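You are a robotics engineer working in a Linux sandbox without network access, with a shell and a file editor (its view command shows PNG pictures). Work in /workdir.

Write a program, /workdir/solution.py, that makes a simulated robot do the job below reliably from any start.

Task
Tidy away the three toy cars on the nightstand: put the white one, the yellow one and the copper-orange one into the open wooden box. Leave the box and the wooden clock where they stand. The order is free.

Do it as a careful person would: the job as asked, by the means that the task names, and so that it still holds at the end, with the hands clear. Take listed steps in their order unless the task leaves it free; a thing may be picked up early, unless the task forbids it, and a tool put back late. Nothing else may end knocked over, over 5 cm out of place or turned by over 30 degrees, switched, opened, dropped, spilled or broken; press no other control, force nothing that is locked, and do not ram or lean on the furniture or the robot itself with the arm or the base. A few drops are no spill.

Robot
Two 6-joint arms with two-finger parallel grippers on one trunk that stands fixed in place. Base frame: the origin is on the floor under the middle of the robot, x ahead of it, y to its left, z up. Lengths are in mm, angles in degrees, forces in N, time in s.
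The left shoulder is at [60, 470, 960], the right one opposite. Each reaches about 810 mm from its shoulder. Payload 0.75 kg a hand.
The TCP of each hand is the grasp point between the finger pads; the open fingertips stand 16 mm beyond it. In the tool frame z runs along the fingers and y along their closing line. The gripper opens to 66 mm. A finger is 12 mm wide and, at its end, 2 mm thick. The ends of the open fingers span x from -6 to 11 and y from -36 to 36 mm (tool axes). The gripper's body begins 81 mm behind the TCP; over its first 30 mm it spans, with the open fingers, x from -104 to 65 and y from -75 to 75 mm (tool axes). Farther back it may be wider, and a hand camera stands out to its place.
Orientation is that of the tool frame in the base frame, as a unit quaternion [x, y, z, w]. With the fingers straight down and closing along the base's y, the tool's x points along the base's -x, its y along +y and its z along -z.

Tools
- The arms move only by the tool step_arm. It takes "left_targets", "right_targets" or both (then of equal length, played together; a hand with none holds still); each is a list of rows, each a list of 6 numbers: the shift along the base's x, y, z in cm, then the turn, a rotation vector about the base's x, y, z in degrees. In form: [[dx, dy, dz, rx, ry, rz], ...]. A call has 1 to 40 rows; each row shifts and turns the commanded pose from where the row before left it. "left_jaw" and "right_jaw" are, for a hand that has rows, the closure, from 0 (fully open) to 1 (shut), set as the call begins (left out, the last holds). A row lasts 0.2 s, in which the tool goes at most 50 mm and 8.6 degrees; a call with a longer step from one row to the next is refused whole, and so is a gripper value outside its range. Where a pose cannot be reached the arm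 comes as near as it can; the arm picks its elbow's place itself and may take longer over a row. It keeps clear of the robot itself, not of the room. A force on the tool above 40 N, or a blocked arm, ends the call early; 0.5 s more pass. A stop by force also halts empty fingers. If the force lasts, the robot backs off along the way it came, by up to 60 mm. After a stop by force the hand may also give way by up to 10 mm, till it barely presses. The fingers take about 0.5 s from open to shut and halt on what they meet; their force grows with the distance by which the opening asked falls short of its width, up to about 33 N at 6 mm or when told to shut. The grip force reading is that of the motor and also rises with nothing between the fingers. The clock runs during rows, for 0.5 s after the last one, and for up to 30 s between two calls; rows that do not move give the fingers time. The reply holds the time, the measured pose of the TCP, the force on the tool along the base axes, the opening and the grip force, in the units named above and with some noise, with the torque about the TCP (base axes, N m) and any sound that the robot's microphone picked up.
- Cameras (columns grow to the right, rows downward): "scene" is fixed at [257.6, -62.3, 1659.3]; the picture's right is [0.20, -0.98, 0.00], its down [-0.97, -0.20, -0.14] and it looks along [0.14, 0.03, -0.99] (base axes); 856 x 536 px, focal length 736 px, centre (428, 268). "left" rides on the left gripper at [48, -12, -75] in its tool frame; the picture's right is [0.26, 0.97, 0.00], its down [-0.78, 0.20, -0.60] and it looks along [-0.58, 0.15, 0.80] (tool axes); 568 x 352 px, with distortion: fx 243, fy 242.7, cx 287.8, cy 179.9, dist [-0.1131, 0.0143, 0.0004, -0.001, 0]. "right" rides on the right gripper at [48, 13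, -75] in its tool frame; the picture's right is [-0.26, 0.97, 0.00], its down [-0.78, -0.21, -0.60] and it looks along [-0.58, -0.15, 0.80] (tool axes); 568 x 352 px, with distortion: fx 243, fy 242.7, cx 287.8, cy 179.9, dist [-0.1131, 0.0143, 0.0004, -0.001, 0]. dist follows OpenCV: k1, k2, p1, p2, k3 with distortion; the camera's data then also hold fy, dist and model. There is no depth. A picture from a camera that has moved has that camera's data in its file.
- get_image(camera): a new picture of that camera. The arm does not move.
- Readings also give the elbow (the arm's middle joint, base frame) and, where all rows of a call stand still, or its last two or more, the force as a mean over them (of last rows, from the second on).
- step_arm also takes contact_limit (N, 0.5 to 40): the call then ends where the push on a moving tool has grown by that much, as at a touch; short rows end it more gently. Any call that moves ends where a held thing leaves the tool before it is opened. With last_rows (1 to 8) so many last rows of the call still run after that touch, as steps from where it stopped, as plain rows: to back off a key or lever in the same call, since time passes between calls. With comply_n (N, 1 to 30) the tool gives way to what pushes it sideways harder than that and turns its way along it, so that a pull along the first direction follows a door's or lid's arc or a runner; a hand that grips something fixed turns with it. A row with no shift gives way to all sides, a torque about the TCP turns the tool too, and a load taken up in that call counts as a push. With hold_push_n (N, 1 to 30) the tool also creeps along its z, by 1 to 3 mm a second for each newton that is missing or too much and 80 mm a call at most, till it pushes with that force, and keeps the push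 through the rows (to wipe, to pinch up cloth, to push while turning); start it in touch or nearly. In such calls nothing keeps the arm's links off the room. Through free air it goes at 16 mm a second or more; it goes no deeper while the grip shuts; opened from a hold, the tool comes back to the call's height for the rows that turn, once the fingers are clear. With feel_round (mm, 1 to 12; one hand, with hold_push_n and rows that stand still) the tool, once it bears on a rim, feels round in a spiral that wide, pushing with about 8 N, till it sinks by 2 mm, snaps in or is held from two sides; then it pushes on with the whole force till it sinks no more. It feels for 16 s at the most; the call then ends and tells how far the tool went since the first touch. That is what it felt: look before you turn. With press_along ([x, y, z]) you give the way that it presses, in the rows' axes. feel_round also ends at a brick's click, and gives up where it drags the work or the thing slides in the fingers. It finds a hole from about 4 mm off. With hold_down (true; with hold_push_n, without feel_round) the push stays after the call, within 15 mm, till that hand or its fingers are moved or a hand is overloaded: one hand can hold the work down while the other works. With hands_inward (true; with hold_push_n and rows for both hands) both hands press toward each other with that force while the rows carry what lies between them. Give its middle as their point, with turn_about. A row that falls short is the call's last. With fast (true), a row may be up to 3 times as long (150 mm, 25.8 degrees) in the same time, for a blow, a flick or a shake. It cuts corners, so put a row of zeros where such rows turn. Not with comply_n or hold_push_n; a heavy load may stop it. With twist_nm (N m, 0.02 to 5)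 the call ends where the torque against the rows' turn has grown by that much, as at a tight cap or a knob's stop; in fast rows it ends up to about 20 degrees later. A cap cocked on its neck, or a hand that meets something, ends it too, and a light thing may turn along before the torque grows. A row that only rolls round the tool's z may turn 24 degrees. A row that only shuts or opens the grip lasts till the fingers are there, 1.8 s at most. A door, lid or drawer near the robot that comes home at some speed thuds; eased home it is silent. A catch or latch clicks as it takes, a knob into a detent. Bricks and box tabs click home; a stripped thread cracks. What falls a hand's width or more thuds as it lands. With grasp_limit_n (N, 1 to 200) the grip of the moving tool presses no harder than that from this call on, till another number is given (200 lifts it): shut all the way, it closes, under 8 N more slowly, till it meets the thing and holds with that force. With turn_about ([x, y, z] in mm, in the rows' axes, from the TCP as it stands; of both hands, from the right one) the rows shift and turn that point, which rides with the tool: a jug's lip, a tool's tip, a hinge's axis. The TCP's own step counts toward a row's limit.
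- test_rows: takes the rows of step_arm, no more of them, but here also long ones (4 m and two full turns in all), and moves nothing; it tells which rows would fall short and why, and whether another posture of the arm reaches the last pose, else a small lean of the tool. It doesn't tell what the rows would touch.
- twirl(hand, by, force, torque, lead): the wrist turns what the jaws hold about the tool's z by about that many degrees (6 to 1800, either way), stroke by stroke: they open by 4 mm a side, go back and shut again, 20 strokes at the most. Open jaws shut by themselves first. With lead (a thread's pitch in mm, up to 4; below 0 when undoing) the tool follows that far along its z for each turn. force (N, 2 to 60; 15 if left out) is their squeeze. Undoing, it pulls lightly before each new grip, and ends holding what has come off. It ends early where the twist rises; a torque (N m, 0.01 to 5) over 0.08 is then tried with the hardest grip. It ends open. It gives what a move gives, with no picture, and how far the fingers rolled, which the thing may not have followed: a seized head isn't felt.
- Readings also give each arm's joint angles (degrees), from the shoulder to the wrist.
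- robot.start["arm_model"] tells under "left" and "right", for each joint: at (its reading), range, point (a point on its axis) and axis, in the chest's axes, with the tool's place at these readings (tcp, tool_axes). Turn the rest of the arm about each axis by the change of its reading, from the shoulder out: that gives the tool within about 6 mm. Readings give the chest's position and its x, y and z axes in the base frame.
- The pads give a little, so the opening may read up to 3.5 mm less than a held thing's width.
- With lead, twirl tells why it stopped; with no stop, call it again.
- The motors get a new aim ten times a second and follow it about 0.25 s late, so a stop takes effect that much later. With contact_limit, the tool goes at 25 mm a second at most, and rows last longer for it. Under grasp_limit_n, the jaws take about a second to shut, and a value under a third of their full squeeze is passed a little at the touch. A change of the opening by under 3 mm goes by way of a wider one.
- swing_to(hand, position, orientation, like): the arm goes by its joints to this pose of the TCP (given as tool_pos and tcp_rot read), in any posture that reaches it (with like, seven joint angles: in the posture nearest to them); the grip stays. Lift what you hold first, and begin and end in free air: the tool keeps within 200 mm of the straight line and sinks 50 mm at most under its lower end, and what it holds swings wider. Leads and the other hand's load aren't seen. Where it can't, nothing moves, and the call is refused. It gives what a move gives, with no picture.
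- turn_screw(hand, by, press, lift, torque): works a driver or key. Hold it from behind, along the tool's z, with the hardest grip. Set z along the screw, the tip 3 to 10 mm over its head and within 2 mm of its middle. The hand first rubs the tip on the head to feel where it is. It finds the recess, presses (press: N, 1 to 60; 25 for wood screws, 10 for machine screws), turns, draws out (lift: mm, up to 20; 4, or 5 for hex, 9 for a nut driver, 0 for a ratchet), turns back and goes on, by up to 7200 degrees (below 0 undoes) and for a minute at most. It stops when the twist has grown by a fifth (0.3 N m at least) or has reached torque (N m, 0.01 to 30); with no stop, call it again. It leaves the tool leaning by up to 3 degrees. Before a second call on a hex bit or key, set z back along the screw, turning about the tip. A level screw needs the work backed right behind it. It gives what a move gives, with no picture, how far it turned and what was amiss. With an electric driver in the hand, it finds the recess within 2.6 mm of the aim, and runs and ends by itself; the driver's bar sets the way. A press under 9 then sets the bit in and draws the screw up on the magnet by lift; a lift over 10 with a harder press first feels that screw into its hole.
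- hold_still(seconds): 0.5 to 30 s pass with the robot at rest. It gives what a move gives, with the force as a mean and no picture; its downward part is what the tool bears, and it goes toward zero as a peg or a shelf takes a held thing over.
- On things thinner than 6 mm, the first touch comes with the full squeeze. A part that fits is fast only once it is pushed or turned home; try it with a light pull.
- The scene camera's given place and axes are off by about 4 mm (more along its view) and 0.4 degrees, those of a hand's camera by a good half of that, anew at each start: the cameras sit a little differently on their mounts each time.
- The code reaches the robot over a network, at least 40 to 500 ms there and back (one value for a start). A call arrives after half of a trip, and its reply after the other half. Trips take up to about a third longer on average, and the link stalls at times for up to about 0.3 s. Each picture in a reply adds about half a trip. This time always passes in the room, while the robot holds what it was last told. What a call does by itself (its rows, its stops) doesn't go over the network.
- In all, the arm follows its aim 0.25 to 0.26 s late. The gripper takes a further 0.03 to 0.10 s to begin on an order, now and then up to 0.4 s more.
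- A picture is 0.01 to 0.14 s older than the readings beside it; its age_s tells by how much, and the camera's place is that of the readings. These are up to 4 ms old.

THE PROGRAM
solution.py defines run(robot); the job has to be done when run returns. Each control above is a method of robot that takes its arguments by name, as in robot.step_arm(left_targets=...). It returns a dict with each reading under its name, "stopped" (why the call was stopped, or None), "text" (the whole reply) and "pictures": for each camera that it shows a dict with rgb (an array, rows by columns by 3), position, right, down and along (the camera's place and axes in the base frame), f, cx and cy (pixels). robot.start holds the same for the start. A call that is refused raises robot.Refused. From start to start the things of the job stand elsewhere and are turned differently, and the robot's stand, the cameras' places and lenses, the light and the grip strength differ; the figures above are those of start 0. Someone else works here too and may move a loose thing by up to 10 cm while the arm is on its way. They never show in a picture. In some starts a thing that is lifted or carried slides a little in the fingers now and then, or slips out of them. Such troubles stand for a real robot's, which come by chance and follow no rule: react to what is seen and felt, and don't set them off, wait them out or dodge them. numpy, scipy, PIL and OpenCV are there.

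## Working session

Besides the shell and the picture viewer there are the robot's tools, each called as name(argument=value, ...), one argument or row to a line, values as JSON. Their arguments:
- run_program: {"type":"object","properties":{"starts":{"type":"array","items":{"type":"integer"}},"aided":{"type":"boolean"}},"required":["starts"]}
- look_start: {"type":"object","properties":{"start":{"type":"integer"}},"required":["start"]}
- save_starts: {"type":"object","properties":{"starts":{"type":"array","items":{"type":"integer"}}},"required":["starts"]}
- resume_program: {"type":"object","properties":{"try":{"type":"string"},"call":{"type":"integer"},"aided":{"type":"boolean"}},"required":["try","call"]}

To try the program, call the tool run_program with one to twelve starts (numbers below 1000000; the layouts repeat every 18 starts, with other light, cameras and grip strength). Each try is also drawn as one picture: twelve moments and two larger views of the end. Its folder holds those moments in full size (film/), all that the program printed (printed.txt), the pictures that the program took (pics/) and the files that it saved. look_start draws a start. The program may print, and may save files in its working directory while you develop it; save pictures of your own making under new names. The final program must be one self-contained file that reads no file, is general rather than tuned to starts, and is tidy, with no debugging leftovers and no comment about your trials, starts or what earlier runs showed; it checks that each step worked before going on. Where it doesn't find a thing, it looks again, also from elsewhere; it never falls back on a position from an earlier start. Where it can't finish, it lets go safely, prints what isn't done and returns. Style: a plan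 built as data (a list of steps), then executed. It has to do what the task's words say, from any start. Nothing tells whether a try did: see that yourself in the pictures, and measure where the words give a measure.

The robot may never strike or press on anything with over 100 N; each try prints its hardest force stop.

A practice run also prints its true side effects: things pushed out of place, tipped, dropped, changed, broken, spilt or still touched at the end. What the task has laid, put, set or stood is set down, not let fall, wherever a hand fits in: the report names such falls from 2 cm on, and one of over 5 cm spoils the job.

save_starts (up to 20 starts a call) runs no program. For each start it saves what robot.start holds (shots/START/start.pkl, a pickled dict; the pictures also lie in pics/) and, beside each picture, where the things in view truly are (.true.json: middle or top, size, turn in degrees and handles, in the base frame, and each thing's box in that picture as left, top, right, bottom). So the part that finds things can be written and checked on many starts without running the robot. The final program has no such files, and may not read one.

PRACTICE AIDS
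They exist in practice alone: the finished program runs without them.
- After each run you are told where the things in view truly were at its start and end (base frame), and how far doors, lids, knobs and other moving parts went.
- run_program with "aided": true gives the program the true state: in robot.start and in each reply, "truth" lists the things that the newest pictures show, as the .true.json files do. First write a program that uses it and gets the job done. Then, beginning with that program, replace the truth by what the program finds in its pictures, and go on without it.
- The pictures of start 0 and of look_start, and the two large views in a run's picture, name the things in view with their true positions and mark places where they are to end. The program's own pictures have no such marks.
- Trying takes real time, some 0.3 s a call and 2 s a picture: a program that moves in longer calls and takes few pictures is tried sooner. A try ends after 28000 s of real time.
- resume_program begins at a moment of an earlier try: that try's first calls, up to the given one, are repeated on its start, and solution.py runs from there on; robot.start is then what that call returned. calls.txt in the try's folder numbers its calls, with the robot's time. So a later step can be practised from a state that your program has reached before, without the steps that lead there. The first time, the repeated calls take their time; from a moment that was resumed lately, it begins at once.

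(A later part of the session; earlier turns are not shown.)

```bash
cd /workdir; cat parts/p5.py
```

```text
# ---------------------------------------------------------------- keeping clear

LAMP_OUTLINE = np.array([(0, 1005), (97, 1005), (158, 1148), (37, 1450)], float)        # radius, z
WALL = (shift(STAND[0] + 510), np.array([500.0, 3000.0, 3000.0]))                       # in the nightstand's axes
BEDPOST = (shift(130, -STAND[1] - 185), np.array([70.0, 80.0, 3000.0]))
CAR_BALLS = combinations((-23, -8, 8, 23), [0], [0], [CAR[1]])
MM_PER_DEGREE = np.array([8.0, 8.0, 6.0, 2.5, 3.5, 1.2])
RISKY_ROUTE, RISKY_LANDING = 0.8, 2.4        # the greatest risks that are taken


def lamp_distance(points):
    radius, height = length(points[..., :2]), points[..., 2]
    squared, inside = np.inf, True
    for (r, z), (dr, dz) in zip(LAMP_OUTLINE.tolist(), np.diff(LAMP_OUTLINE, axis=0).tolist()):
        along = np.clip(((radius - r) * dr + (height - z) * dz) / (dr * dr + dz * dz), 0, 1)
        squared = np.minimum(squared, (radius - r - along * dr) ** 2 + (height - z - along * dz) ** 2)
        inside = inside & ((radius - r) * dz < (height - z) * dr)
    return np.where(inside, -1, 1) * np.sqrt(squared)


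def box_distance(points):
    """Signed distance from the walls of the box."""
    beside = block_distance(points, BOX - BOX_WALL / 2)
    return block_distance(np.stack([beside, points[..., 2]], -1), (BOX_WALL / 2, BOX_HEIGHT))


def spline_matrix(samples):
    """Turns ten knots into so many samples of a smooth curve from the first knot to the last."""
    return BSpline(np.clip(np.arange(-3, 11), 0, 7), np.eye(10), 3)(np.linspace(0, 7, samples))


class Space:
    """The room as one arm has to mind it. A risk is near 0 in free air and about 1 at a touch.

    Each obstacle is a pose, a signed distance in its axes, and the mm over which its risk fades.
    """

    def __init__(self, world, arm, other_arm_balls, without=None, failures=()):
        self.world, self.arm, self.failures = world, arm, failures
        back_strip = world.stand @ shift(STAND[0] - 70), (70, STAND[1], 2 * CLOCK[2])
        blocks = [(shift(*arm.drift) @ DESK[0], DESK[1], 8)]
        blocks += [(*(back_strip if world.clock is None else (world.clock, CLOCK)), 9)]
        blocks += [(world.stand @ pose, half, 10) for pose, half in (WALL, BEDPOST)]
        blocks += [(pose, CAR, 3) for name, pose in world.cars.items() if name != without]
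        self.obstacles = [(world.lamp, lamp_distance, 11)] + [(world.box, box_distance, 5)] * (world.box is not None)
        self.obstacles += [(pose, partial(block_distance, half=half), fade) for pose, half, fade in blocks]
        balls = [*zip(*other_arm_balls), *[(arm.shoulder + height * UP, 78) for height in (-70, 15)]]
        self.obstacles += [(shift(*middle), lambda points, radius=radius: length(points) - radius, 10)
                           for middle, radius in balls]

    def ball_risk(self, middles, radii, airborne, caution=1.0):
        """The risk of sets of balls; the airborne ones among them have to clear the ground as well."""
        def square(distance, fade):
            return np.exp(np.clip(2 * (radii - distance) / (fade * caution), -30, 60)).sum(-1)

        squares = square(np.where(airborne, middles[..., 2] - self.world.ground(middles), np.inf), 6)
        centres = middles.mean(-2)
        extent = (length(middles - centres[..., None, :]) + radii).max(-1)
        for pose, distance, fade in self.obstacles:
            near = distance(local(pose, centres)) < extent + 6 * fade * caution
            squares[near] += square(distance(local(pose, middles[near])), fade)
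        return np.sqrt(squares)

    def risk(self, joints, gap, load=None, landing=False, caution=1.0):
        """The risk of postures; load is the pose of a held car in the tool's axes."""
        forearm, tool = self.arm.links(joints)
        hand = hand_balls(gap)
        parts = [(tool, hand[:FINGER_BALLS], not landing), (tool, hand[FINGER_BALLS:], True),
                 (forearm, FOREARM_BALLS, True)]
        risk = np.exp(np.minimum(-1.8 - joint_room(joints), 30))
        if load is not None:
            parts.append((tool @ load, CAR_BALLS, not landing))
            risk += 0.2 * expit(block_distance(local(self.world.stand, tool[..., :3, 3]), STAND) / 15)
        return risk + np.sqrt(sum(self.ball_risk(place(pose, balls[:, :3]), balls[:, 3], airborne, caution) ** 2
                                  for pose, balls, airborne in parts))

    def rate(self, stages, gap, loads=None):
        """The greatest risk along each of many short moves near the ground, given as poses for each stage.

        A move counts as riskier if its first stage is near a posture that has failed.
        """
        joints = self.arm.joints(np.array(stages)).reshape(len(stages), -1, 6)
        risks = np.where(joint_room(joints).min(0) > 0, 0.0, np.inf)
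        for stage in joints:
            left = np.flatnonzero(np.isfinite(risks))
            for some in np.array_split(left, 1 + len(left) // 1000):
                load = None if loads is None else loads[some]
                risks[some] = np.maximum(risks[some], self.risk(stage[some], gap, load, landing=True))
            risks[risks > RISKY_LANDING] = np.inf
        for failure in self.failures:
            risks += 0.25 * np.exp(-(length((joints[0] - failure) * MM_PER_DEGREE) / 60) ** 2)
        return risks.reshape(stages[0].shape[:-2])

    def raised(self, tools, height, lean):
        """The tool higher up, and leaning so that the wrist comes down toward the shoulder."""
        x, y, z = np.moveaxis(tools[..., :3, 3], -1, 0)
        bearing = np.degrees(np.arctan2(y - self.arm.shoulder[1], x - self.arm.shoulder[0]))
        return standing(x, y, z + height, bearing) @ turn(1, -lean) @ turn(2, -bearing) @ shift(-x, -y, -z) @ tools

    def seeds(self, start, goal):
        """Rough ways between two postures as ten knots each: straight, or by raised and drawn-in postures."""
        def via(joints, height, lean):
            found = self.arm.joints(self.raised(self.arm.tool(joints), height, lean))
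            return np.clip(joints + wrap(found - joints), JOINT_LOW, JOINT_HIGH)

        ways = [(0, 0), (50, 10), (90, 10), (90, 30), (-90, 20)]
        seeds = [np.linspace(start, goal, 10)]
        for first, second, drawn_in in product(ways, ways, (0, 1)):
            ends = via(start, *first), via(goal, *second)
            middle = np.mean(ends, 0) + drawn_in * np.array([0, -20, 25, 0, 0, 0])
            corners = np.column_stack([start, ends[0], middle, ends[1], goal])
            seeds.append(np.column_stack([np.interp(range(10), (0, 2, 4.5, 7, 9), joint) for joint in corners]))
        return np.array(seeds)

    def route(self, start, goal, gap, load=None, landing=False):
        """The clearest smooth path of postures, and whether it is clear enough."""
        def toll(joints):
            return np.log1p(self.risk(joints, gap, load, landing, caution=1.4))

        def cost(free, span):
            knots = np.vstack([start * MM_PER_DEGREE, free.reshape(-1, 6), goal * MM_PER_DEGREE])
            tolls = toll((spline @ knots + probes) / MM_PER_DEGREE)
            steps, stiffness = np.diff(knots, axis=0), 0.03 * (len(knots) - 1) / span
            slope = span * spline.T @ ((tolls[1:] - tolls[0]).T / 0.05) / len(spline)
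            slope = slope[1:-1] - 2 * stiffness * np.diff(steps, axis=0)
            return span * tolls[0].mean() + stiffness * (steps ** 2).sum(), slope.ravel()

        spline, probes, seeds = spline_matrix(40), 0.05 * np.eye(7, 6, -1)[:, None], self.seeds(start, goal)
        spans = length(np.diff(seeds, axis=1) * MM_PER_DEGREE).sum(1) + 20
        least = 1.1 * self.risk(np.array([start, goal]), gap, load, landing).max()
        found = []
        for index in np.argsort(spans * (toll(spline @ seeds).mean(1) + 0.03))[[0, 2, 6, 14]]:
            fit = minimize(cost, (seeds[index, 1:-1] * MM_PER_DEGREE).ravel(), (spans[index],), "L-BFGS-B", jac=True,
                           options={"maxfun": 70})
            path = spline_matrix(160) @ np.vstack([start, fit.x.reshape(-1, 6) / MM_PER_DEGREE, goal])
            found.append((self.risk(path, gap, load, landing).max(), path))
            if found[-1][0] < max(0.25, least):
                break
        peak, path = min(found, key=lambda entry: entry[0])
        return path, peak < max(RISKY_ROUTE, least)


# ---------------------------------------------------------------- choosing where to take and leave a car

GRIP_POINT = 8.0                             # where on the fingers a car is held, as z of the tool
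PICK_GAP, REST_GAP, RELEASE_GAP = 50.0, 33.0, 39.0
STANDOFF = 60.0                              # the hand looks at a car from this far back
HOVER = 85.0                                 # and at the box from this far above the set-down
TILTS = np.arange(-50.0, 51.0, 5.0)
BEST_TILT = -10.0                            # the hand's camera looks down the more steeply, the lower the tilt
RELAY_COST, TOO_COSTLY = 0.15, 5.0


def gripping(points, yaw, tilt, roll, gap):
    """Poses of the tool whose fingers straddle these points of the ground, the lowest tip touching it."""
    lean = turn(2, yaw) @ turn(0, roll) @ turn(1, -tilt) @ FINGERS_DOWN @ shift(0, 0, -GRIP_POINT)
    lowest = place(lean, combinations((-6, 6), (-gap / 2, gap / 2), [FINGER_TIP]))[..., 2].min(-1)
    return shift(points[..., 0], points[..., 1], points[..., 2] - lowest) @ lean


def load_at(tilt):
    """The pose, in the tool's axes, of a car that was gripped at this tilt."""
    return inverse(gripping(np.zeros(3), 0.0, tilt, 0.0, 0.0)) @ shift(0, 0, CAR[2])


def tilt_and_offset(load):
    """The tilt at which a held car is level, and how it is slid and turned from where load_at has it."""
    tilt = np.degrees(np.arctan(-load[2, 0] / load[0, 0]))
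    offset = inverse(load_at(tilt)) @ load
    return tilt, standing(offset[0, 3], 0, 0, wrap(yaw_of(offset), 180))


def footing(cars):
    """The points of the ground under cars at these poses."""
    return cars[..., :3, 3] - CAR[2] * UP


def pitch_cost(degrees):
    """The cost of setting a car down with one end so much lower than the other."""
    return 0.03 * (degrees / 10) ** 2 + 0.01 * (degrees / 10) ** 4


def approach_cost(space, tools, tilt):
    stages = [tools @ shift(0, 0, -back) for back in (0, STANDOFF / 2, STANDOFF)]
    return space.rate(stages, PICK_GAP) + 0.06 * ((tilt - BEST_TILT) / 45) ** 2


def grips(space, car):
    """Poses of the tool that take this car, and their costs; the first axis runs over TILTS."""
    flip, skew, roll = combinations((0, 180), np.arange(-30, 31, 5), np.arange(-15, 16, 5)).T
    tools = gripping(footing(car), yaw_of(car) + flip + skew, TILTS[:, None], roll, PICK_GAP)
    awkward = 0.1 * (skew / 15) ** 2 + 0.6 * (skew / 30) ** 4 + 0.2 * (roll / 10) ** 2 + 0.3 * (roll / 15) ** 4
    return tools, approach_cost(space, tools, TILTS[:, None]) + awkward


@dataclass
class Rests:
    """Ways to set a car down: where it will stand, the tool there and above it, its tilt, and the cost."""
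    spots: np.ndarray
    tools: np.ndarray
    hovers: np.ndarray
    tilts: np.ndarray
    costs: np.ndarray

    def __getitem__(self, which):
        return Rests(*(values[which] for values in vars(self).values()))

    def costs_after(self, tilt):
        """The costs for a car that was gripped at this tilt, or at each of several."""
        return self.costs + pitch_cost(self.tilts - np.asarray(tilt)[..., None])


def rests_in_box(space, offset):
    """Ways to set a car down in the box: a random search that keeps the best one of each kind."""
    def rated(rows):
        x, y, yaw, tilt, roll, lean = rows.T
        spots = space.world.box @ standing(x, y, BOX_FLOOR + CAR[2], yaw)
        tools = gripping(footing(spots @ inverse(offset)), yaw_of(spots) - yaw_of(offset), tilt, roll, REST_GAP)
        stages = [space.raised(tools, HOVER * part, lean * part ** 1.5) for part in (0.05, 1, 0.35, 0.7)]
        costs = space.rate(stages, REST_GAP, load_at(tilt) @ offset) + 1.5 * pitch_cost(roll) + 0.02 * (lean / 30) ** 2
        return Rests(spots, tools, stages[1], tilt, costs)

    low, high = np.array([-42, -85, -180, -50, -22, -10]), np.array([42, 85, 180, 50, 22, 45])
    random = np.random.default_rng(0)
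    rows = random.uniform(0.8 * low, 0.8 * high, (12000, 6)) * (1, 1, 1.25, 1.25, 1, 1)
    for spread in (1.0, 0.7, 0.5, 0.3, 0.0):
        rests = rated(rows)
        order = np.argsort(rests.costs)[:np.isfinite(rests.costs).sum()]
        kept = order[np.sort(np.unique(rows[order, :4] // (20, 14, 20, 25), axis=0, return_index=True)[1])[:700]]
        varied = np.repeat(rows[kept], 5, 0) + spread * random.normal(0, (7, 9, 12, 8, 7, 10), (5 * len(kept), 6))
        varied[:, 2] = wrap(varied[:, 2])
        rows = np.vstack([rows[kept], np.clip(varied, low, high)])
    return rests[kept]


def crowding(spots, later, to_come):
    """For each spot in the box: what it adds to the cost of the cars to come, which have the later rests."""
    later = later[np.argsort(later.costs)[:400]]
    if not to_come or not len(spots) or not len(later.spots):
        return 0.0
    outline = np.vstack([combinations((-36, -18, 0, 18, 36), (-14, 14), [0]), combinations((-9, 9), (-24, 24), [0])])
    points = place(later.spots, outline)

    def costs_beside(cars):
        gaps = np.array([block_distance(local(car, points), CAR[:2]).min(-1) for car in cars])
        return later.costs + np.where(gaps > 0, 1.5 * np.exp(-np.abs(gaps) / 3), 9.0)

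    costs = costs_beside(spots)
    if to_come > 1:
        second = np.argsort(costs, axis=1)[:, :48:3]
        third = np.maximum(costs[:, None], costs_beside(later.spots)[second]).min(-1)
        costs = np.take_along_axis(costs, second, 1) + third
    return costs.min(1) - costs.min()


def box_rests(spaces, to_come, offset=np.eye(4)):
    """For each hand, ways to set a car down in the box, with the cost of the room that it takes."""
    options = {hand: rests_in_box(space, offset) for hand, space in spaces.items()}
    joined = Rests(*map(np.concatenate, zip(*(vars(rests).values() for rests in options.values()))))
    joined.costs = joined.costs + crowding(joined.spots, joined, to_come)
    owners = np.repeat(list(options), [len(rests.costs) for rests in options.values()])
    return {hand: joined[owners == hand] for hand in options}


def relay_rests(spaces, in_box):
    """For each hand, ways to set a car down on the nightstand, at the cost of boxing it from there."""
    some_space = next(iter(spaces.values()))
    world = some_space.world
    points = world.on_stand(25, -45)
    spots = world.parked(points[~world.in_box(points)][:, None], np.arange(0, 180, 20)).reshape(-1, 4, 4)
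    spots = spots[some_space.ball_risk(place(spots, CAR_BALLS[:, :3]), CAR_BALLS[:, 3], False, 2.0) < 0.15]
    some_tilts = TILTS[::2]
    spots = np.tile(np.array([spots, spots @ turn(2, 180)]), (len(some_tilts), 1, 1, 1, 1))
    tilts = np.broadcast_to(some_tilts[:, None, None], spots.shape[:3])
    tools = gripping(footing(spots), yaw_of(spots), tilts, 0.0, PICK_GAP)
    costs = {hand: approach_cost(space, tools, tilts) for hand, space in spaces.items()}
    choices = [in_box]
    for _ in range(2):
        onward = np.min([costs[hand] + rests.costs_after(some_tilts).min(1, initial=np.inf)[:, None, None]
                         for choice in choices for hand, rests in choice.items()], (0, 1, 2))
        totals = {hand: costs[hand] + onward + RELAY_COST for hand in spaces}
        choices.append({hand: Rests(spots, tools, tools @ shift(0, 0, -STANDOFF), tilts, total)[np.isfinite(total)]
                        for hand, total in totals.items()})
    return choices[-1]


@dataclass
class Move:
    """One car taken by one hand and set down in the box or, to be taken again, on the nightstand."""
    cost: float
    car: str
    hand: str
    tilt: float
    grip: np.ndarray
    rest: Rests


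def best_move(grip_options, rest_options):
    """The cheapest move, from grips for each car and hand and from rests for each hand; or None."""
    moves = []
    for (car, hand), (tools, costs) in grip_options.items():
        rests = rest_options[hand]
        totals = costs.min(1)[:, None] + rests.costs_after(TILTS)
        if (totals < TOO_COSTLY).any():
            take, leave = np.unravel_index(totals.argmin(), totals.shape)
            moves.append(Move(totals.min(), car, hand, TILTS[take], tools[take, costs[take].argmin()], rests[leave]))
    return min(moves, key=lambda move: move.cost, default=None)
```

```bash
cd /workdir; cat parts/p3.py; cat dev/tplan.py; cat dev/build.sh
```

```text
# ---------------------------------------------------------------- pictures

CHANNEL_WEIGHT = np.array([1.0, 4.0, 2.5], np.float32)


def blurred(image, sigma):
    return cv2.GaussianBlur(image, (0, 0), sigma)


class View:
    """One picture with its camera, and a mask of the pixels that nothing near the lens covers."""

    def __init__(self, picture):
        self.pose = np.eye(4)
        self.pose[:3] = np.column_stack([picture[key] for key in ("right", "down", "along", "position")])
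        self.focal = np.array([picture["f"], picture.get("fy", picture["f"])])
        self.centre = np.array([picture["cx"], picture["cy"]])
        self.dist = np.array(picture.get("dist", np.zeros(5)), float)
        red, green, blue = np.moveaxis(np.log(picture["rgb"].astype(np.float32) + 8), -1, 0)
        self.colour = np.dstack([(red + green + blue) / 3, red - green, green - blue])
        self.clear = np.ones(red.shape, np.float32)
        self.wood = None
        self.edge_maps, self.moment_maps = {}, {}

    @property
    def eye(self):
        return self.pose[:3, 3]

    def pixels(self, points):
        seen = local(self.pose, points).astype(np.float32)
        depth = np.maximum(seen[..., 2], 1)
        x, y = np.clip(seen[..., 0] / depth, -3, 3), np.clip(seen[..., 1] / depth, -3, 3)
        if self.dist.any():
            k1, k2, p1, p2, k3 = self.dist.tolist()
            r2 = x * x + y * y
            gain = 1 + r2 * (k1 + r2 * (k2 + r2 * k3))
            x, y = (x * gain + 2 * p1 * x * y + p2 * (r2 + 2 * x * x),
                    y * gain + 2 * p2 * x * y + p1 * (r2 + 2 * y * y))
        return (np.stack([x, y], -1) * self.focal + self.centre).astype(np.float32)

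    def scale(self, point):
        """Pixels for one mm at this point."""
        return self.focal[0] / max(local(self.pose, point)[2], 20)

    def sees(self, points):
        return (self.read(self.clear, self.pixels(points)) > 0.99) & (local(self.pose, points)[..., 2] > 20)

    @staticmethod
    def read(image, pixels):
        """The image at these pixels; zero outside it."""
        flat = pixels.reshape(-1, 2)
        padded = np.zeros(((len(flat) // 1024 + 1) * 1024, 2), np.float32)
        padded[:len(flat)] = flat
        values = cv2.remap(image, padded.reshape(-1, 1024, 2), None, cv2.INTER_LINEAR)
        return values.reshape(len(padded), -1)[:len(flat)].reshape(pixels.shape[:-1] + image.shape[2:])

    def cover(self, points):
        """Mask what the convex hull of these points hides."""
        cv2.fillConvexPoly(self.clear, cv2.convexHull(self.pixels(points).round().astype(np.int32)), 0)
        self.edge_maps, self.moment_maps = {}, {}

    def cover_line(self, ends, width):
        a, b = (self.pixels(ends) * 16).round().astype(int).tolist()
        cv2.line(self.clear, a, b, 0, max(round(width * self.scale(ends[0])), 1), shift=4)
        self.edge_maps, self.moment_maps = {}, {}

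    def cover_balls(self, middles, radii):
        corners = unit(combinations([-1, 0, 1], [-1, 0, 1], [-1, 0, 1]))
        for middle, radius in zip(middles, radii):
            if local(self.pose, middle)[2] > radius:
                self.cover(middle + radius * corners)

    def moments(self, blur):
        """For each pixel its blurred colour, the square of that, and 1; zeros where it is masked."""
        blur = round(max(blur, 0.4) * 3) / 3
        if blur not in self.moment_maps:
            clear = self.clear[..., None]
            colour = blurred((self.colour - self.wood) * CHANNEL_WEIGHT * clear, blur)
            colour /= blurred(self.clear, blur)[..., None] + 1e-3
            self.moment_maps[blur] = np.dstack([colour, length(colour) ** 2, clear]) * clear
        return self.moment_maps[blur]

    def edges(self, blur):
        """The direction of the edges about each pixel, as a vector at twice their angle."""
        if not self.edge_maps:
            smooth = blurred(self.colour, 0.9) * CHANNEL_WEIGHT
            across, down = (cv2.Sobel(smooth, cv2.CV_32F, *order, scale=1 / 8) for order in ((1, 0), (0, 1)))
            power = (across ** 2 + down ** 2).sum(-1)
            doubled = np.dstack([(down ** 2 - across ** 2).sum(-1), -2 * (across * down).sum(-1)])
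            weight = self.clear / (np.sqrt(power) + 1e-6) / (np.sqrt(power) + 0.05)
            self.edge_maps[0] = doubled * weight[..., None]
        if blur not in self.edge_maps:
            self.edge_maps[blur] = blurred(self.edge_maps[0], blur) - blurred(self.edge_maps[0], 3 * blur + 5)
        return self.edge_maps[blur]

    def edge_fit(self, poses, strokes, blur):
        """For each pose, how well the short strokes (k x 2 x 3) of a model lie on edges of the picture."""
        edges, scores = self.edges(round(max(blur, 0.6), 1)), []
        for some in np.array_split(poses, 1 + len(poses) * len(strokes) // 100000):
            ends = self.pixels(place(some, strokes.reshape(-1, 3))).reshape(len(some), -1, 2, 2)
            found = self.read(edges, (ends[:, :, 0] + ends[:, :, 1]) / 2)
            u, v = np.moveaxis(ends[:, :, 1] - ends[:, :, 0], -1, 0)
            agree = (found[..., 0] * (u * u - v * v) + found[..., 1] * 2 * u * v) / (u * u + v * v + 1e-9)
            scores.append(agree.mean(1))
        return np.concatenate(scores)


def strokes_along(corners, spacing, closed=True):
    """Cut a line through these corners into strokes."""
    corners = np.array(corners, float)
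    strokes = []
    for a, b in list(zip(corners, np.roll(corners, -1, 0)))[:None if closed else -1]:
        marks = np.linspace(a, b, max(round(length(b - a) / spacing), 1) + 1)
        strokes.append(np.stack([marks[:-1], marks[1:]], 1))
    return np.concatenate(strokes)


def rectangle(half, z):
    return np.array([(sx * half[0], sy * half[1], z) for sx, sy in ((1, 1), (-1, 1), (-1, -1), (1, -1))], float)


def block_strokes(half, low, high, spacing):
    rings = rectangle(half, low), rectangle(half, high)
    return np.concatenate([strokes_along(ring, spacing) for ring in rings]
                          + [strokes_along(pair, spacing, False) for pair in zip(*rings)])


def in_sight(view, pose, strokes, solids):
    """The strokes that the thing's own solids do not hide."""
    eye = local(pose, view.eye)
    rays = strokes.mean(1) - eye
    return strokes[cast(solids, eye, unit(rays))[0] > length(rays) - 2]


def lamp_strokes(spacing):
    wire = np.column_stack([LAMP_WIRE[:, 0], np.zeros(len(LAMP_WIRE)), LAMP_WIRE[:, 1]])
    loop = strokes_along(wire, spacing, False).reshape(-1, 3)
    return place(turn(2, np.arange(LAMP_LOOPS) * 360 / LAMP_LOOPS), loop).reshape(-1, 2, 3)


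# tplan.py [-r] [-m SEED] layouts: dry run of the planner on the true world; -m moves one thing by up to 10 cm first
from lib import *
import os
CLK={0:(603,-372),6:(668,-305),9:(699,173)}
def true_world(s):
    d,T=load(s); g=lambda n:[t for t in T+load((s+18)%36)[1] if n in t['name']]
    L=g('pend')[0]; B=g('box')[0]; K=g('clock'); K=K[0]['centre'] if K else CLK[s%18]
    St=standing(*L['centre'][:2],TOP,L['yaw']+90)@shift(-10,-49)
    w=World(standing(*L['centre'][:2],0,0),St,standing(*B['centre'][:2],TOP,B['yaw']),standing(*K[:2],TOP+100,L['yaw']+90))
    C=g('toy'); C=[c for i,c in enumerate(C) if all(np.hypot(*np.subtract(c['centre'],o['centre'])[:2])>8 for o in C[:i])]; assert len(C)==3,(s,C)
    w.cars={n:standing(*c['centre'][:2],TOP+10,c['yaw']) for n,c in zip(PAINTS,C)}; w.rolls={n:0 for n in PAINTS}
    return d,w
def clr(sp,q,gap,load=None):
    m,r=sp.arm.balls(q,gap)
    if load is not None: m=np.concatenate([m,place(sp.arm.tool(q)@load,CAR_BALLS[:,:3])],-2); r=np.r_[r,[14]*4]
    D=[(f(local(P,m))-r).min() for P,f,_ in sp.obstacles]
    return f"L{D[0]:.0f} B{D[1]:.0f} K{D[3]:.0f} C{min(D[6:-7]+[999]):.0f} o{min([D[2]]+D[4:6]+D[-7:]):.0f} J{joint_room(q).min():.0f}"
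def disturb(w,rng,what):
    for _ in range(999):
        n=what or rng.choice(list(PAINTS)); a=rng.uniform(0,6.28); r=rng.uniform(50,100); P=shift(r*np.cos(a),r*np.sin(a))@(w.box if n=='box' else w.cars[n])@turn(2,rng.uniform(-30,30))
        pts=place(P,strokes_along(rectangle(BOX if n=='box' else CAR,0),8)[:,0])
        ok=block_distance(local(w.stand,pts),STAND).max()<-5 and block_distance(local(w.clock,pts),CLOCK[:2]).min()>15
        if n!='box': ok&=block_distance(local(w.box,pts),BOX).min()>15
        ok&=all(block_distance(local(c,pts),CAR[:2]).min()>15 and (n!='box' or block_distance(local(P,c[:3,3]),BOX)>0) for m,c in w.cars.items() if m!=n)
        if ok:
            if n=='box': w.box=P
            else: w.cars[n]=P
            return f'moved {n} to {P[:2,3].round()}'
def one(a):
    s,seed=a; d,w=true_world(s); job=Job(type('R',(),{'start':d})); job.world=w
    out=[f'=== {s} seed {seed} box {w.box[:2,3]} {yaw_of(w.box):.0f} '+(disturb(w,np.random.default_rng(seed*100+s),'box' if BOXMOVE else None) or '' if seed else '')]
    Hand.follow=lambda h,p,pace=0:(setattr(h,'aim',p[-1]),setattr(h,'joints',p[-1]))
    for h in job.hands.values(): job.park(h)
    for it in range(8):
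        if len(w.boxed_cars())==3: break
        t0=time.time(); m=choose_move(job)
        if m is None: out.append('  STUCK '+str({n:w.cars[n][:2,3].round().tolist() for n in w.cars if n not in w.boxed_cars()})); break
        h=job.hands[m.hand]; a=h.arm; sp=job.space(h,m.car); load=load_at(m.tilt); rest=m.rest; inb=w.in_box(rest.spots[:3,3])
        o=f"  {m.car[0]}{w.cars[m.car][:2,3].round().astype(int)} {m.hand[0]} {'BOX' if inb else 'rel'} {m.cost:.2f} s{wrap(np.degrees(np.arctan2(m.grip[1,1],m.grip[0,1]))-90-yaw_of(w.cars[m.car]),180):.0f} r{np.degrees(np.arcsin(m.grip[2,1])):.0f} {m.tilt:.0f}->{rest.tilts:.0f} at {(local(w.box,rest.spots[:3,3]) if inb else rest.spots[:3,3])[:2].round().astype(int)}"
        o+=' |grip '+clr(sp,a.joints(m.grip@shift(0,0,-np.arange(0,61,10.))),PICK_GAP)
        o+=' |rest '+clr(sp,a.joints(shift(0,0,np.array([0,12.]))@rest.tools),REST_GAP,load)
        if ROUTES:
          for tag,q0,q1,gap,ld,spp,lg in(('reach',h.aim,a.joints(m.grip@shift(0,0,-STANDOFF)),PICK_GAP,None,job.space(h),False),('carry',a.joints(shift(0,0,20)@m.grip),a.joints(rest.hovers),28,load,sp,False),('down',a.joints(rest.hovers),a.joints(shift(0,0,13)@rest.tools),28,load,sp,True)):
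            p,ok=spp.route(q0,q1,gap,ld,lg); pk=spp.risk(p,gap,ld,lg).max()
            if pk>.4: o+=f" |{tag} {'' if ok else 'BAD '}"+clr(spp,p,gap,ld)+f' {pk:.2f}'
        out.append(o); w.cars[m.car]=rest.spots
    return '\n'.join(out)
ROUTES='-r' in sys.argv; BOXMOVE='-b' in sys.argv
if __name__=='__main__':
    from multiprocessing import Pool
    A=[a for a in sys.argv[1:] if a not in('-r','-b')]; seeds=[0]
    if '-m' in A: i=A.index('-m'); seeds=[int(x) for x in A[i+1].split(',')]; del A[i:i+2]
    for o in Pool(int(os.environ.get("NP",2))).imap(one,[(int(a),sd) for sd in seeds for a in A or range(18)]): print(o,flush=True)
#!/bin/bash
# build.sh [dev]: concatenate the parts; with "dev" the logging hook is appended
cd /workdir; python - "$@" <<'PY'
import glob,sys
s='\n\n\n'.join(open(f).read().strip('\n') for f in sorted(glob.glob('parts/p*.py')))+'\n'
for extra in sys.argv[1:]: s+=open('dev/'+('hook' if extra=='dev' else extra)+'.py').read()
open('solution.py','w').write(s); compile(s,'solution.py','exec'); print(len(s.splitlines()),'lines')
PY
```

```bash
cd /workdir; cat parts/p4.py
```

```text
# ---------------------------------------------------------------- finding the things

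def car_solids():
    """The painted and the dark parts of a car, about its middle, nose along x."""
    side = [(-36, -4.5), (36, -4.5), (36, 0.5), (12, 3), (-36, 3)]
    painted = [solid([(x, y, z) for x, z in side for y in (-10.5, 10.5)]),
               block((-11.5, 11.5), (-14, 14), (-4.5, 0.5)),
               block((-12.5, 4.5), (-9, 9), (9, 10)),
               block((-36, -30), (-13, 13), (5.5, 7))]
    tyre = [(6 * np.cos(a), 6 * np.sin(a) - 4) for a in np.arange(8) * np.pi / 4]
    dark = [solid(list(product((-18.5, 12.5), (-8, 8), [3])) + list(product((-12.5, 4.5), (-8.5, 8.5), [9.2])))]
    dark += [solid([(axle + x, y, z) for x, z in tyre for y in ys]) for axle in (-21, 21) for ys in ((11, 14), (-14, -11))]
    return painted, dark


CAR_PAINTED, CAR_DARK = car_solids()
BOX_INSIDE = BOX - BOX_WALL
BOX_SOLIDS = ([block((side * BOX_INSIDE[0], side * BOX[0]), (-BOX[1], BOX[1]), (0, BOX_HEIGHT)) for side in (-1, 1)]
              + [block((-BOX[0], BOX[0]), (side * BOX_INSIDE[1], side * BOX[1]), (0, BOX_HEIGHT)) for side in (-1, 1)]
              + [block((-BOX[0], BOX[0]), (-BOX[1], BOX[1]), (0, BOX_FLOOR))])
BOX_STROKES = np.concatenate([block_strokes(BOX, 0, BOX_HEIGHT, 7), block_strokes(BOX_INSIDE, BOX_FLOOR, BOX_HEIGHT, 7)])
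BOX_RIMS = [np.concatenate([strokes_along(np.roll(rectangle(half, BOX_HEIGHT), side, 0)[:2], 7, False)
                            for half in (BOX, BOX_INSIDE)]) for side in range(4)]


@dataclass
class World:
    """Where the things are. A thing that has not been found is None; such a car is left out."""
    lamp: np.ndarray
    stand: np.ndarray
    box: np.ndarray = None
    clock: np.ndarray = None
    cars: dict = field(default_factory=dict)
    rolls: dict = field(default_factory=dict)       # how far each car has rolled over from its pose

    def in_box(self, points):
        if self.box is None:
            return np.zeros(points.shape[:-1], bool)
        return block_distance(local(self.box, points)[..., :2], BOX_INSIDE) < 0

    def ground(self, points):
        """The height of what a car at these points would stand on."""
        return TOP + BOX_FLOOR * self.in_box(points)

    def parked(self, points, yaw):
        """The poses of a car that stands at these points."""
        return standing(points[..., 0], points[..., 1], self.ground(points) + CAR[2], yaw)

    def move_box(self, pose):
        """Note a new pose of the box; the cars in it go along."""
        if self.box is not None:
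            pose = facing(pose, self.box)
            self.cars |= {name: pose @ inverse(self.box) @ self.cars[name] for name in self.boxed_cars()}
        self.box = pose

    def boxed_cars(self):
        return [name for name, pose in self.cars.items() if self.in_box(pose[:3, 3])]

    def on_stand(self, step, rim):
        """A grid of points on the nightstand, which reaches beyond its edges by rim."""
        flat = combinations(*[np.arange(-half - rim, half + rim, step) for half in STAND], [0])
        return place(self.stand, flat)

    def shows(self, eye, points):
        """Which of these points neither the box nor the clock hides from this eye."""
        shown = np.ones(len(points), bool)
        for pose, solids in ((self.box, BOX_SOLIDS[:4]), (self.clock, [centred_block(CLOCK + 8)])):
            if pose is not None:
                rays = local(pose, points) - local(pose, eye)
                shown &= cast(solids, local(pose, eye), unit(rays))[0] > length(rays) - 6
        return shown


def best_of(poses, scores, count, spacing):
    """The best poses, no two of them within spacing of each other."""
    scores, chosen = scores.copy(), []
    while len(chosen) < count and scores.max() > -np.inf:
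        chosen.append(poses[scores.argmax()])
        scores[apart(poses, chosen[-1]) < spacing] = -np.inf
    return chosen


def surest(fits):
    """Of several fits, each of which ends in its score, the best."""
    return max(fits, key=lambda fit: fit[-1])


def nudged(pose, x, y, z, yaw, pitch=0.0, roll=0.0):
    return pose @ shift(x, y, z) @ turn(2, yaw) @ turn(1, pitch) @ turn(0, roll)


def settle(view, pose, strokes, spread, blurs, count=96, pull=0.0):
    """Fit a thing's strokes to the edges near this pose; blurs are in mm."""
    for blur in blurs:
        pixels = blur * view.scale(pose[:3, 3])
        row, score = maximise(lambda rows: view.edge_fit(nudged(pose, *rows.T), strokes, pixels), spread, count, pull)
        pose, spread = nudged(pose, *row), np.multiply(spread, 0.4)
    return pose, score


def find_room(view):
    """The pendant by its wires and the nightstand below it by its outline."""
    x, y, phase = combinations(np.arange(250, 760, 9), np.arange(-450, 450, 9), np.arange(0, 360 / LAMP_LOOPS, 2.5)).T
    poses = standing(x, y, 0, phase)
    lower = lamp_strokes(110)
    lower = lower[(lower[:, :, 1:].min(1)[:, 1] < 1300) & (length(lower[:, 1] - lower[:, 0]) > 30)]
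    outline = strokes_along(rectangle(STAND, 0), 12)
    found = []
    for lamp in best_of(poses, view.edge_fit(poses, lower, 4.0), 4, 25):
        lamp, lamp_score = settle(view, lamp, lamp_strokes(25), [5, 5, 0.1, 1.5], (3.5, 2.5))
        yaw, dx, dy = combinations(np.arange(-45, 45, 1.5), np.arange(-16, 17, 4), np.arange(-16, 17, 4)).T
        yaw += np.degrees(np.arctan2(lamp[1, 3], lamp[0, 3]))
        stands = standing(lamp[0, 3] + dx, lamp[1, 3] + dy, TOP, yaw) @ shift(*-LAMP_OVER_STAND)
        stand = stands[view.edge_fit(stands, outline[::2], 2.5).argmax()]
        stand, stand_score = settle(view, stand, outline, [2, 2, 0.1, 0.6], (2.0,))
        found.append((World(lamp, stand), lamp_score + 0.5 * stand_score))
    return surest(found)


def cover_lamp(view, lamp):
    for ends in place(lamp, lamp_strokes(80).reshape(-1, 3)).reshape(-1, 2, 3):
        if local(view.pose, ends)[:, 2].min() > 30:
            view.cover_line(ends, 5)
    ring = place(turn(2, np.arange(0, 360, 20)), np.array([[37.0, 0, 0]]))[:, 0]
    for low, high in ((1170, 1245), (1435, 1460)):
        hub = place(lamp, np.vstack([ring + [0, 0, low], ring + [0, 0, high]]))
        if local(view.pose, hub)[:, 2].min() > 30:
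            view.cover(hub)


def cover_fingers(view, tool, gap):
    for side, heights in product((-1, 1), ((FINGER_TIP + 2, -40), (-40, -54, -66))):
        corners = [(edge * (width + 1.5), side * (gap / 2 + y), z) for z in heights
                   for width, thick in [finger_section(z)] for edge in (-1, 1) for y in (-2, thick + 3)]
        view.cover(place(tool, np.array(corners)))


def wood_colour(view, world, known=None):
    """The colour of the nightstand's top in this picture, or the known one if too little of it shows."""
    points = world.on_stand(8, -15)
    if world.box is not None:
        eye = local(world.box, view.eye)
        points = points[cast(BOX_SOLIDS, eye, unit(local(world.box, points) - eye))[1] < 0]
    pixels = view.pixels(points[view.sees(points)])
    if len(pixels) > 150:
        return np.median(view.read(view.colour, pixels), 0)
    return np.median(view.colour, (0, 1)) if known is None else known


def likeness(view, colour, tolerance):
    """For each pixel, from 0 to 1, how near its hue is to this colour's."""
    offset = (blurred(view.colour, 1.0)[..., 1:] - view.wood[1:] - colour) / tolerance
    return np.exp(-0.5 * (offset ** 2).sum(-1)).astype(np.float32)


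def filling(view, image, poses, inside, outside):
    """For each pose, how much more the image holds at the inside points than at the outside ones."""
    image = np.dstack([image * view.clear, view.clear])

    def share(points):
        sums = view.read(image, view.pixels(place(poses, points))).sum(1)
        return sums[:, 0] / (sums[:, 1] + 0.15 * len(points))

    return share(inside) - share(outside)


def find_box(view, world):
    """The box anywhere on the nightstand, by its rim and its brown inside; with a score."""
    x, y, _ = world.on_stand(10, -45).T
    poses = standing(x[:, None], y[:, None], TOP, np.arange(0, 180, 6)).reshape(-1, 4, 4)
    brown = likeness(view, (0.10, 0.12), (0.05, 0.06))
    inside = combinations(np.linspace(-55, 55, 4), np.linspace(-97, 97, 6), [BOX_HEIGHT])
    outside = strokes_along(rectangle(BOX + 25, BOX_HEIGHT / 2), 40)[:, 0]
    fill = filling(view, brown, poses, inside[::2], outside[::2])
    poses, fill = poses[fill > 0.4 * fill.max()], fill[fill > 0.4 * fill.max()]
    if not len(poses):
        return None, 0.0
    rim = strokes_along(rectangle(BOX - BOX_WALL / 2, BOX_HEIGHT), 16)
    found = []
    for pose in best_of(poses, view.edge_fit(poses, rim, 6 * view.scale(world.stand[:3, 3])) + 0.2 * fill, 4, 14):
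        pose, score = settle(view, pose, in_sight(view, pose, BOX_STROKES, BOX_SOLIDS), [5, 5, 0.1, 3], (3.0, 1.5))
        found.append((pose, score + 0.2 * filling(view, brown, pose[None], inside, outside)[0]))
    return surest(found)


def shown_strokes(view, box, strokes):
    strokes = in_sight(view, box, strokes, BOX_SOLIDS)
    return strokes[view.sees(place(box, strokes.mean(1)))]


def settle_box(view, pose, loose):
    """Fit the box near this pose from close by; if loose, it may also be raised and tilted."""
    strokes = shown_strokes(view, pose, BOX_STROKES)
    middle = strokes.mean((0, 1))
    start, spread = pose @ shift(*middle), [4, 4, 3.5, 2, 2, 2] if loose else [3, 3, 0, 1]
    fits = [settle(view, start @ shift(x, y), strokes - middle, spread, (2.2, 1.0), pull=0.001)
            for x, y in combinations(*[(-BOX_WALL, 0, BOX_WALL)] * 2)]
    return surest([(fit, score - (apart(fit, start) / 80) ** 2) for fit, score in fits])[0] @ shift(*-middle)


def rim_score(view, pose):
    """How well the worst of the box's rims that are in view lies on edges."""
    rims = [shown_strokes(view, pose, rim) for rim in BOX_RIMS]
    return min((view.edge_fit(pose[None], rim, 2.0)[0] for rim in rims if len(rim) > 12), default=0.0)


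def clock_faces():
    """Points on the clock's front, sides and top, and the outward normal at each."""
    points, normals = [], []
    for axis, side in ((0, -1), (1, -1), (1, 1), (2, 1)):
        marks = [np.linspace(4 - half, half - 4, round(half / 9) + 1) for half in CLOCK]
        marks[axis] = [side * CLOCK[axis]]
        points.append(combinations(*marks))
        normals.append(np.tile(side * np.eye(3)[axis], (len(points[-1]), 1)))
    return np.vstack(points), np.vstack(normals)


def find_clock(view, world):
    """The clock anywhere on the nightstand, by its orange case, its tan dial and its edges; with a score."""
    def fill(poses, some=slice(None)):
        eyes = place(inverse(poses), view.eye[None])
        shown = np.maximum((unit(eyes - points[some]) * normals[some]).sum(-1), 0)
        votes = view.read(colours, view.pixels(place(poses, points[some])))
        return 4 * (shown * np.where(on_dial[some], votes[..., 1], votes[..., 0])).mean(1)

    points, normals = clock_faces()
    on_dial = block_distance(points[:, 1:], CLOCK[1:]) < -9
    orange, tan = likeness(view, (0.23, 0.28), (0.06, 0.09)), likeness(view, (0.055, 0.22), (0.04, 0.07))
    colours = (2 * np.dstack([orange, np.maximum(orange, tan)]) - 1) * view.clear[..., None]
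    x, y, _ = world.on_stand(10, -15).T
    poses = standing(x[:, None], y[:, None], TOP + CLOCK[2], yaw_of(world.stand) + np.arange(-30, 31, 15))
    poses, strokes, found = poses.reshape(-1, 4, 4), block_strokes(CLOCK[:2], -CLOCK[2], CLOCK[2], 8), []
    for pose in best_of(poses, fill(poses, slice(None, None, 3)), 5, 18):
        def score(rows):
            tries = nudged(pose, *rows.T)
            return fill(tries) + 0.5 * view.edge_fit(tries, edges, 2.5 * view.scale(pose[:3, 3]))

        edges = in_sight(view, pose, strokes, [centred_block(CLOCK)])
        row, best = maximise(score, [9, 9, 0, 6], count=96, pull=0.002)
        found.append((nudged(pose, *row), best))
    return surest(found)


# ---------------------------------------------------------------- finding the cars

SURE_CAR = 0.45                              # the least score of a car that is found
CAR_SURROUND = centred_block(CAR + (7, 6, 3))
# For each ground and paint, the colours of the four parts of a car's image: ground, top, flank, dark.
LIVERIES = CHANNEL_WEIGHT * np.array([[(ground, paint, np.add(paint, (-0.22, 0, 0)), DARK) for paint in PAINTS.values()]
                                      for ground in ((0, 0, 0), BOX_WOOD)], np.float32)


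def level_grid(pose, half, step):
    """A grid of points in the xy plane of a pose, with a point at its origin."""
    xs, ys = (step * np.arange(-(size // step), size // step + 1) for size in half)
    return place(pose, combinations(xs, ys, [0])).reshape(len(xs), len(ys), 3)


def car_image(eye, pose, roll, grid):
    """Look at a car through a grid: the point met, in the pose's axes, and a flag for each of the four parts."""
    body = shift(0, 0, (CAR[1] - CAR[2]) * bool(roll % 180)) @ turn(0, roll)
    eye = local(pose @ body, eye)
    rays = unit(local(pose @ body, grid.reshape(-1, 3)) - eye)
    reach, met, normal = cast(CAR_PAINTED + CAR_DARK, eye, rays)
    part = np.select([met >= len(CAR_PAINTED), met < 0, normal @ body[2, :3] > 0.5], [3, 0, 1], 2)
    parts = (part[:, None] == np.arange(4)) & (cast([CAR_SURROUND], eye, rays)[1] == 0)[:, None]
    passing = np.clip(-(rays[:, 1:] @ eye[1:]) / (rays[:, 1:] ** 2).sum(1), length(eye) - 30, length(eye) + 30)
    return place(body, eye + rays * np.where(met < 0, passing, reach)[:, None]), parts.astype(np.float32)


def car_scores(sums, parts, boxed):
    """How well each paint correlates with each of many patches of a picture, from the sums of its moments
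    over the four parts. A patch counts for less where it is faint or partly hidden.
    """
    shown = np.maximum(sums[..., 4].sum(1), 1e-3)[:, None, None]
    shares, colours = sums[..., 4] / shown[:, 0], sums[..., :3] / shown
    mean = colours.sum(1)
    common = np.tensordot(colours - shares[..., None] * mean[:, None], LIVERIES, ((1, 2), (2, 3)))
    own = np.tensordot(shares, length(LIVERIES) ** 2, (1, 2)) - length(np.tensordot(shares, LIVERIES, (1, 2))) ** 2
    seen = sums[..., 3].sum(1)[:, None, None] / shown - length(mean)[:, None, None] ** 2
    own = np.maximum(own, 0.05)
    scores = common / np.sqrt(own * np.maximum(seen, 0.75 * own)) * np.minimum(shown / (0.8 * parts.sum()), 1) ** 0.45
    return scores[np.arange(len(sums)), np.asarray(boxed, int)]


def settle_car(view, world, name, pose, roll, spread, blurs, ground=1.0):
    """Fit a car near this pose; returns its pose and a score, which is zero if another paint fits better.

    The ground around the car counts with the given weight.
    """
    def scores(rows):
        seen = view.read(moments, view.pixels(place(nudged(pose, *rows.T), points)))
        return car_scores(unhidden.T @ seen, parts, world.in_box(pose[:3, 3]))

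    paint = list(PAINTS).index(name)
    for blur in blurs:
        points, parts = car_image(view.eye, pose, roll, level_grid(pose, (56, 44), 0.8 + 0.8 * blur))
        points, parts = points[parts.any(1)], parts[parts.any(1)] * np.float32((ground, 1, 1, 1))
        unhidden = parts * world.shows(view.eye, place(pose, points))[:, None]
        moments = view.moments(0.7 * blur * view.scale(pose[:3, 3]))
        row, score = maximise(lambda rows: scores(rows)[:, paint], spread, count=64, pull=0.003)
        score *= scores(row[None]).argmax() == paint
        pose, spread = nudged(pose, *row), np.multiply(spread, 0.5)
    return pose, score


def find_cars(view, world, names, area, half, roll=0):
    """Search a rectangle of the nightstand for these cars, rolled over so far; returns a pose and a score for each."""
    step = 3.3
    grid = level_grid(area, np.add(half, 25), step)
    grid[..., 2] = world.ground(grid) + CAR[2]
    points, pixels = grid.reshape(-1, 3), view.pixels(grid)
    shown = (world.shows(view.eye, points) & (unit(view.eye - points)[:, 2] > 0.4)).reshape(grid.shape[:2])
    seen = view.sees(grid) & shown
    middle = grid[seen].mean(0) if seen.any() else area[:3, 3]
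    plan = view.read(view.moments(1.3 * view.scale(middle)), pixels) * shown[..., None]
    possible = ((block_distance(local(area, points), half) <= 0) & (block_distance(local(world.stand, points), STAND) < 0)
                & (blurred(seen.astype(np.float32), 3).ravel() > 0.3))
    if not possible.any():
        return {name: (None, 0.0) for name in names}
    points, frame = points[possible], standing(*middle, yaw_of(area))
    boxed, window, yaws, scores = world.in_box(points), level_grid(frame, (47, 47), step), np.arange(0, 360, 20), []
    for yaw in yaws:
        parts = car_image(view.eye, frame @ turn(2, yaw), roll, window)[1]
        sums = [cv2.filter2D(plan, -1, part.reshape(window.shape[:2]), borderType=cv2.BORDER_CONSTANT) for part in parts.T]
        scores.append(car_scores(np.stack(sums, 2).reshape(-1, 4, 5)[possible], parts, boxed))
    found = {}
    for name in names:
        fits = np.array(scores)[..., list(PAINTS).index(name)]
        poses = standing(*points.T, yaw_of(area) + yaws[fits.argmax(0)])
        likely = fits.max(0) >= fits.max() - 0.15
        rough = [settle_car(view, world, name, pose @ turn(2, nose), roll, [4, 3, 0, 7], [2.5])
                 for pose in best_of(poses[likely], fits.max(0)[likely], 3, 25) for nose in (0, 180)]
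        found[name] = settle_car(view, world, name, surest(rough)[0], roll, [1.5, 1.5, 0, 3], [1.0])
    return found


def seek_cars(view, world, names, area, half, upright=()):
    """The pose, roll and score of each of these cars that the picture shows. One that is not found on its
    wheels is sought on its sides and roof, unless it is known to be upright.
    """
    fits = {name: [] for name in names}
    for roll in (0, 90, 180, 270):
        sought = [name for name in names if not roll or (name not in upright and fits[name][0][-1] < SURE_CAR)]
        for name, (pose, score) in find_cars(view, world, sought, area, half, roll).items() if sought else ():
            fits[name].append((pose, roll, score - 0.06 * bool(roll)))
    return {name: surest(some) for name, some in fits.items() if surest(some)[-1] > SURE_CAR}
```

```bash
cd /workdir; grep -c "===" dev/out/moved_v6.txt; grep -c STUCK dev/out/moved_v6.txt; awk '/===/{h=$0} /STUCK/{print h; print $0}' dev/out/moved_v6.txt; echo; awk '/===/{h=$0} /BOX|rel/{for(i=1;i<=NF;i++) if($i=="BOX"||$i=="rel"){ if($(i+1)>1.5) print h "\n" $0}}' dev/out/moved_v6.txt | cut -c1-170; ls runs | tail -20
```

```text
108
3
=== 15 seed 3 box [425. -86.] 112 moved yellow to [589.  13.]
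  STUCK {'yellow': [589.0, 13.0]}
=== 8 seed 6 box [ 432. -162.] 116 moved yellow to [580. -13.]
  STUCK {'yellow': [580.0, -13.0]}
=== 9 seed 6 box [439. 202.] 101 moved copper to [609.  24.]
  STUCK {'copper': [609.0, 24.0]}

=== 9 seed 1 box [439. 202.] 101 moved yellow to [459. 335.]
  c[588  70] l BOX 2.34 s-20 r-10 35->39 at [ 15 -43] |grip L20 B-1 K74 C65 o155 J0 |rest L17 B12 K127 C6 o130 J19
=== 11 seed 2 box [ 402. -223.] 81 moved yellow to [562.  26.]
  y[562  26] l rel 1.70 s-25 r15 -35->-30 at [314 -16] |grip L114 B133 K274 C176 o85 J0 |rest L167 B85 K337 C119 o55 J14
=== 12 seed 2 box [455. -85.] 76 moved yellow to [572.  49.]
  y[572  49] l rel 1.70 s-25 r10 -35->-20 at [315  39] |grip L116 B23 K251 C62 o78 J1 |rest L190 B31 K367 C72 o42 J7
=== 9 seed 3 box [439. 202.] 101 moved yellow to [472. 406.]
  c[588  70] l BOX 2.34 s-20 r-10 35->39 at [ 15 -43] |grip L20 B-1 K74 C65 o155 J0 |rest L17 B12 K127 C6 o130 J19
=== 9 seed 5 box [439. 202.] 101 moved yellow to [469. 395.]
  c[588  70] l BOX 2.34 s-20 r-10 35->39 at [ 15 -43] |grip L20 B-1 K74 C65 o155 J0 |rest L17 B12 K127 C6 o130 J19
=== 0 seed 6 box [ 441. -136.] 80 moved yellow to [475. -34.]
  y[475 -34] l rel 1.72 s-20 r10 -35->-30 at [365  39] |grip L144 B4 K265 C32 o115 J3 |rest L157 B59 K337 C102 o148 J8
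=== 11 seed 6 box [ 402. -223.] 81 moved copper to [ 390. -326.]
  c[ 390 -326] r BOX 1.84 s-25 r-10 40->37 at [12 57] |grip L144 B5 K14 C34 o75 J2 |rest L42 B11 K62 C9 o130 J18
009_start27
010_start12
011_start12
012_start12
012_start27
012_start6
013_start37
013_start38
013_start39
013_start40
013_start41
013_start44
013_start46
013_start47
013_start50
013_start53
014_start41
014_start44
014_start45
014_start50
```

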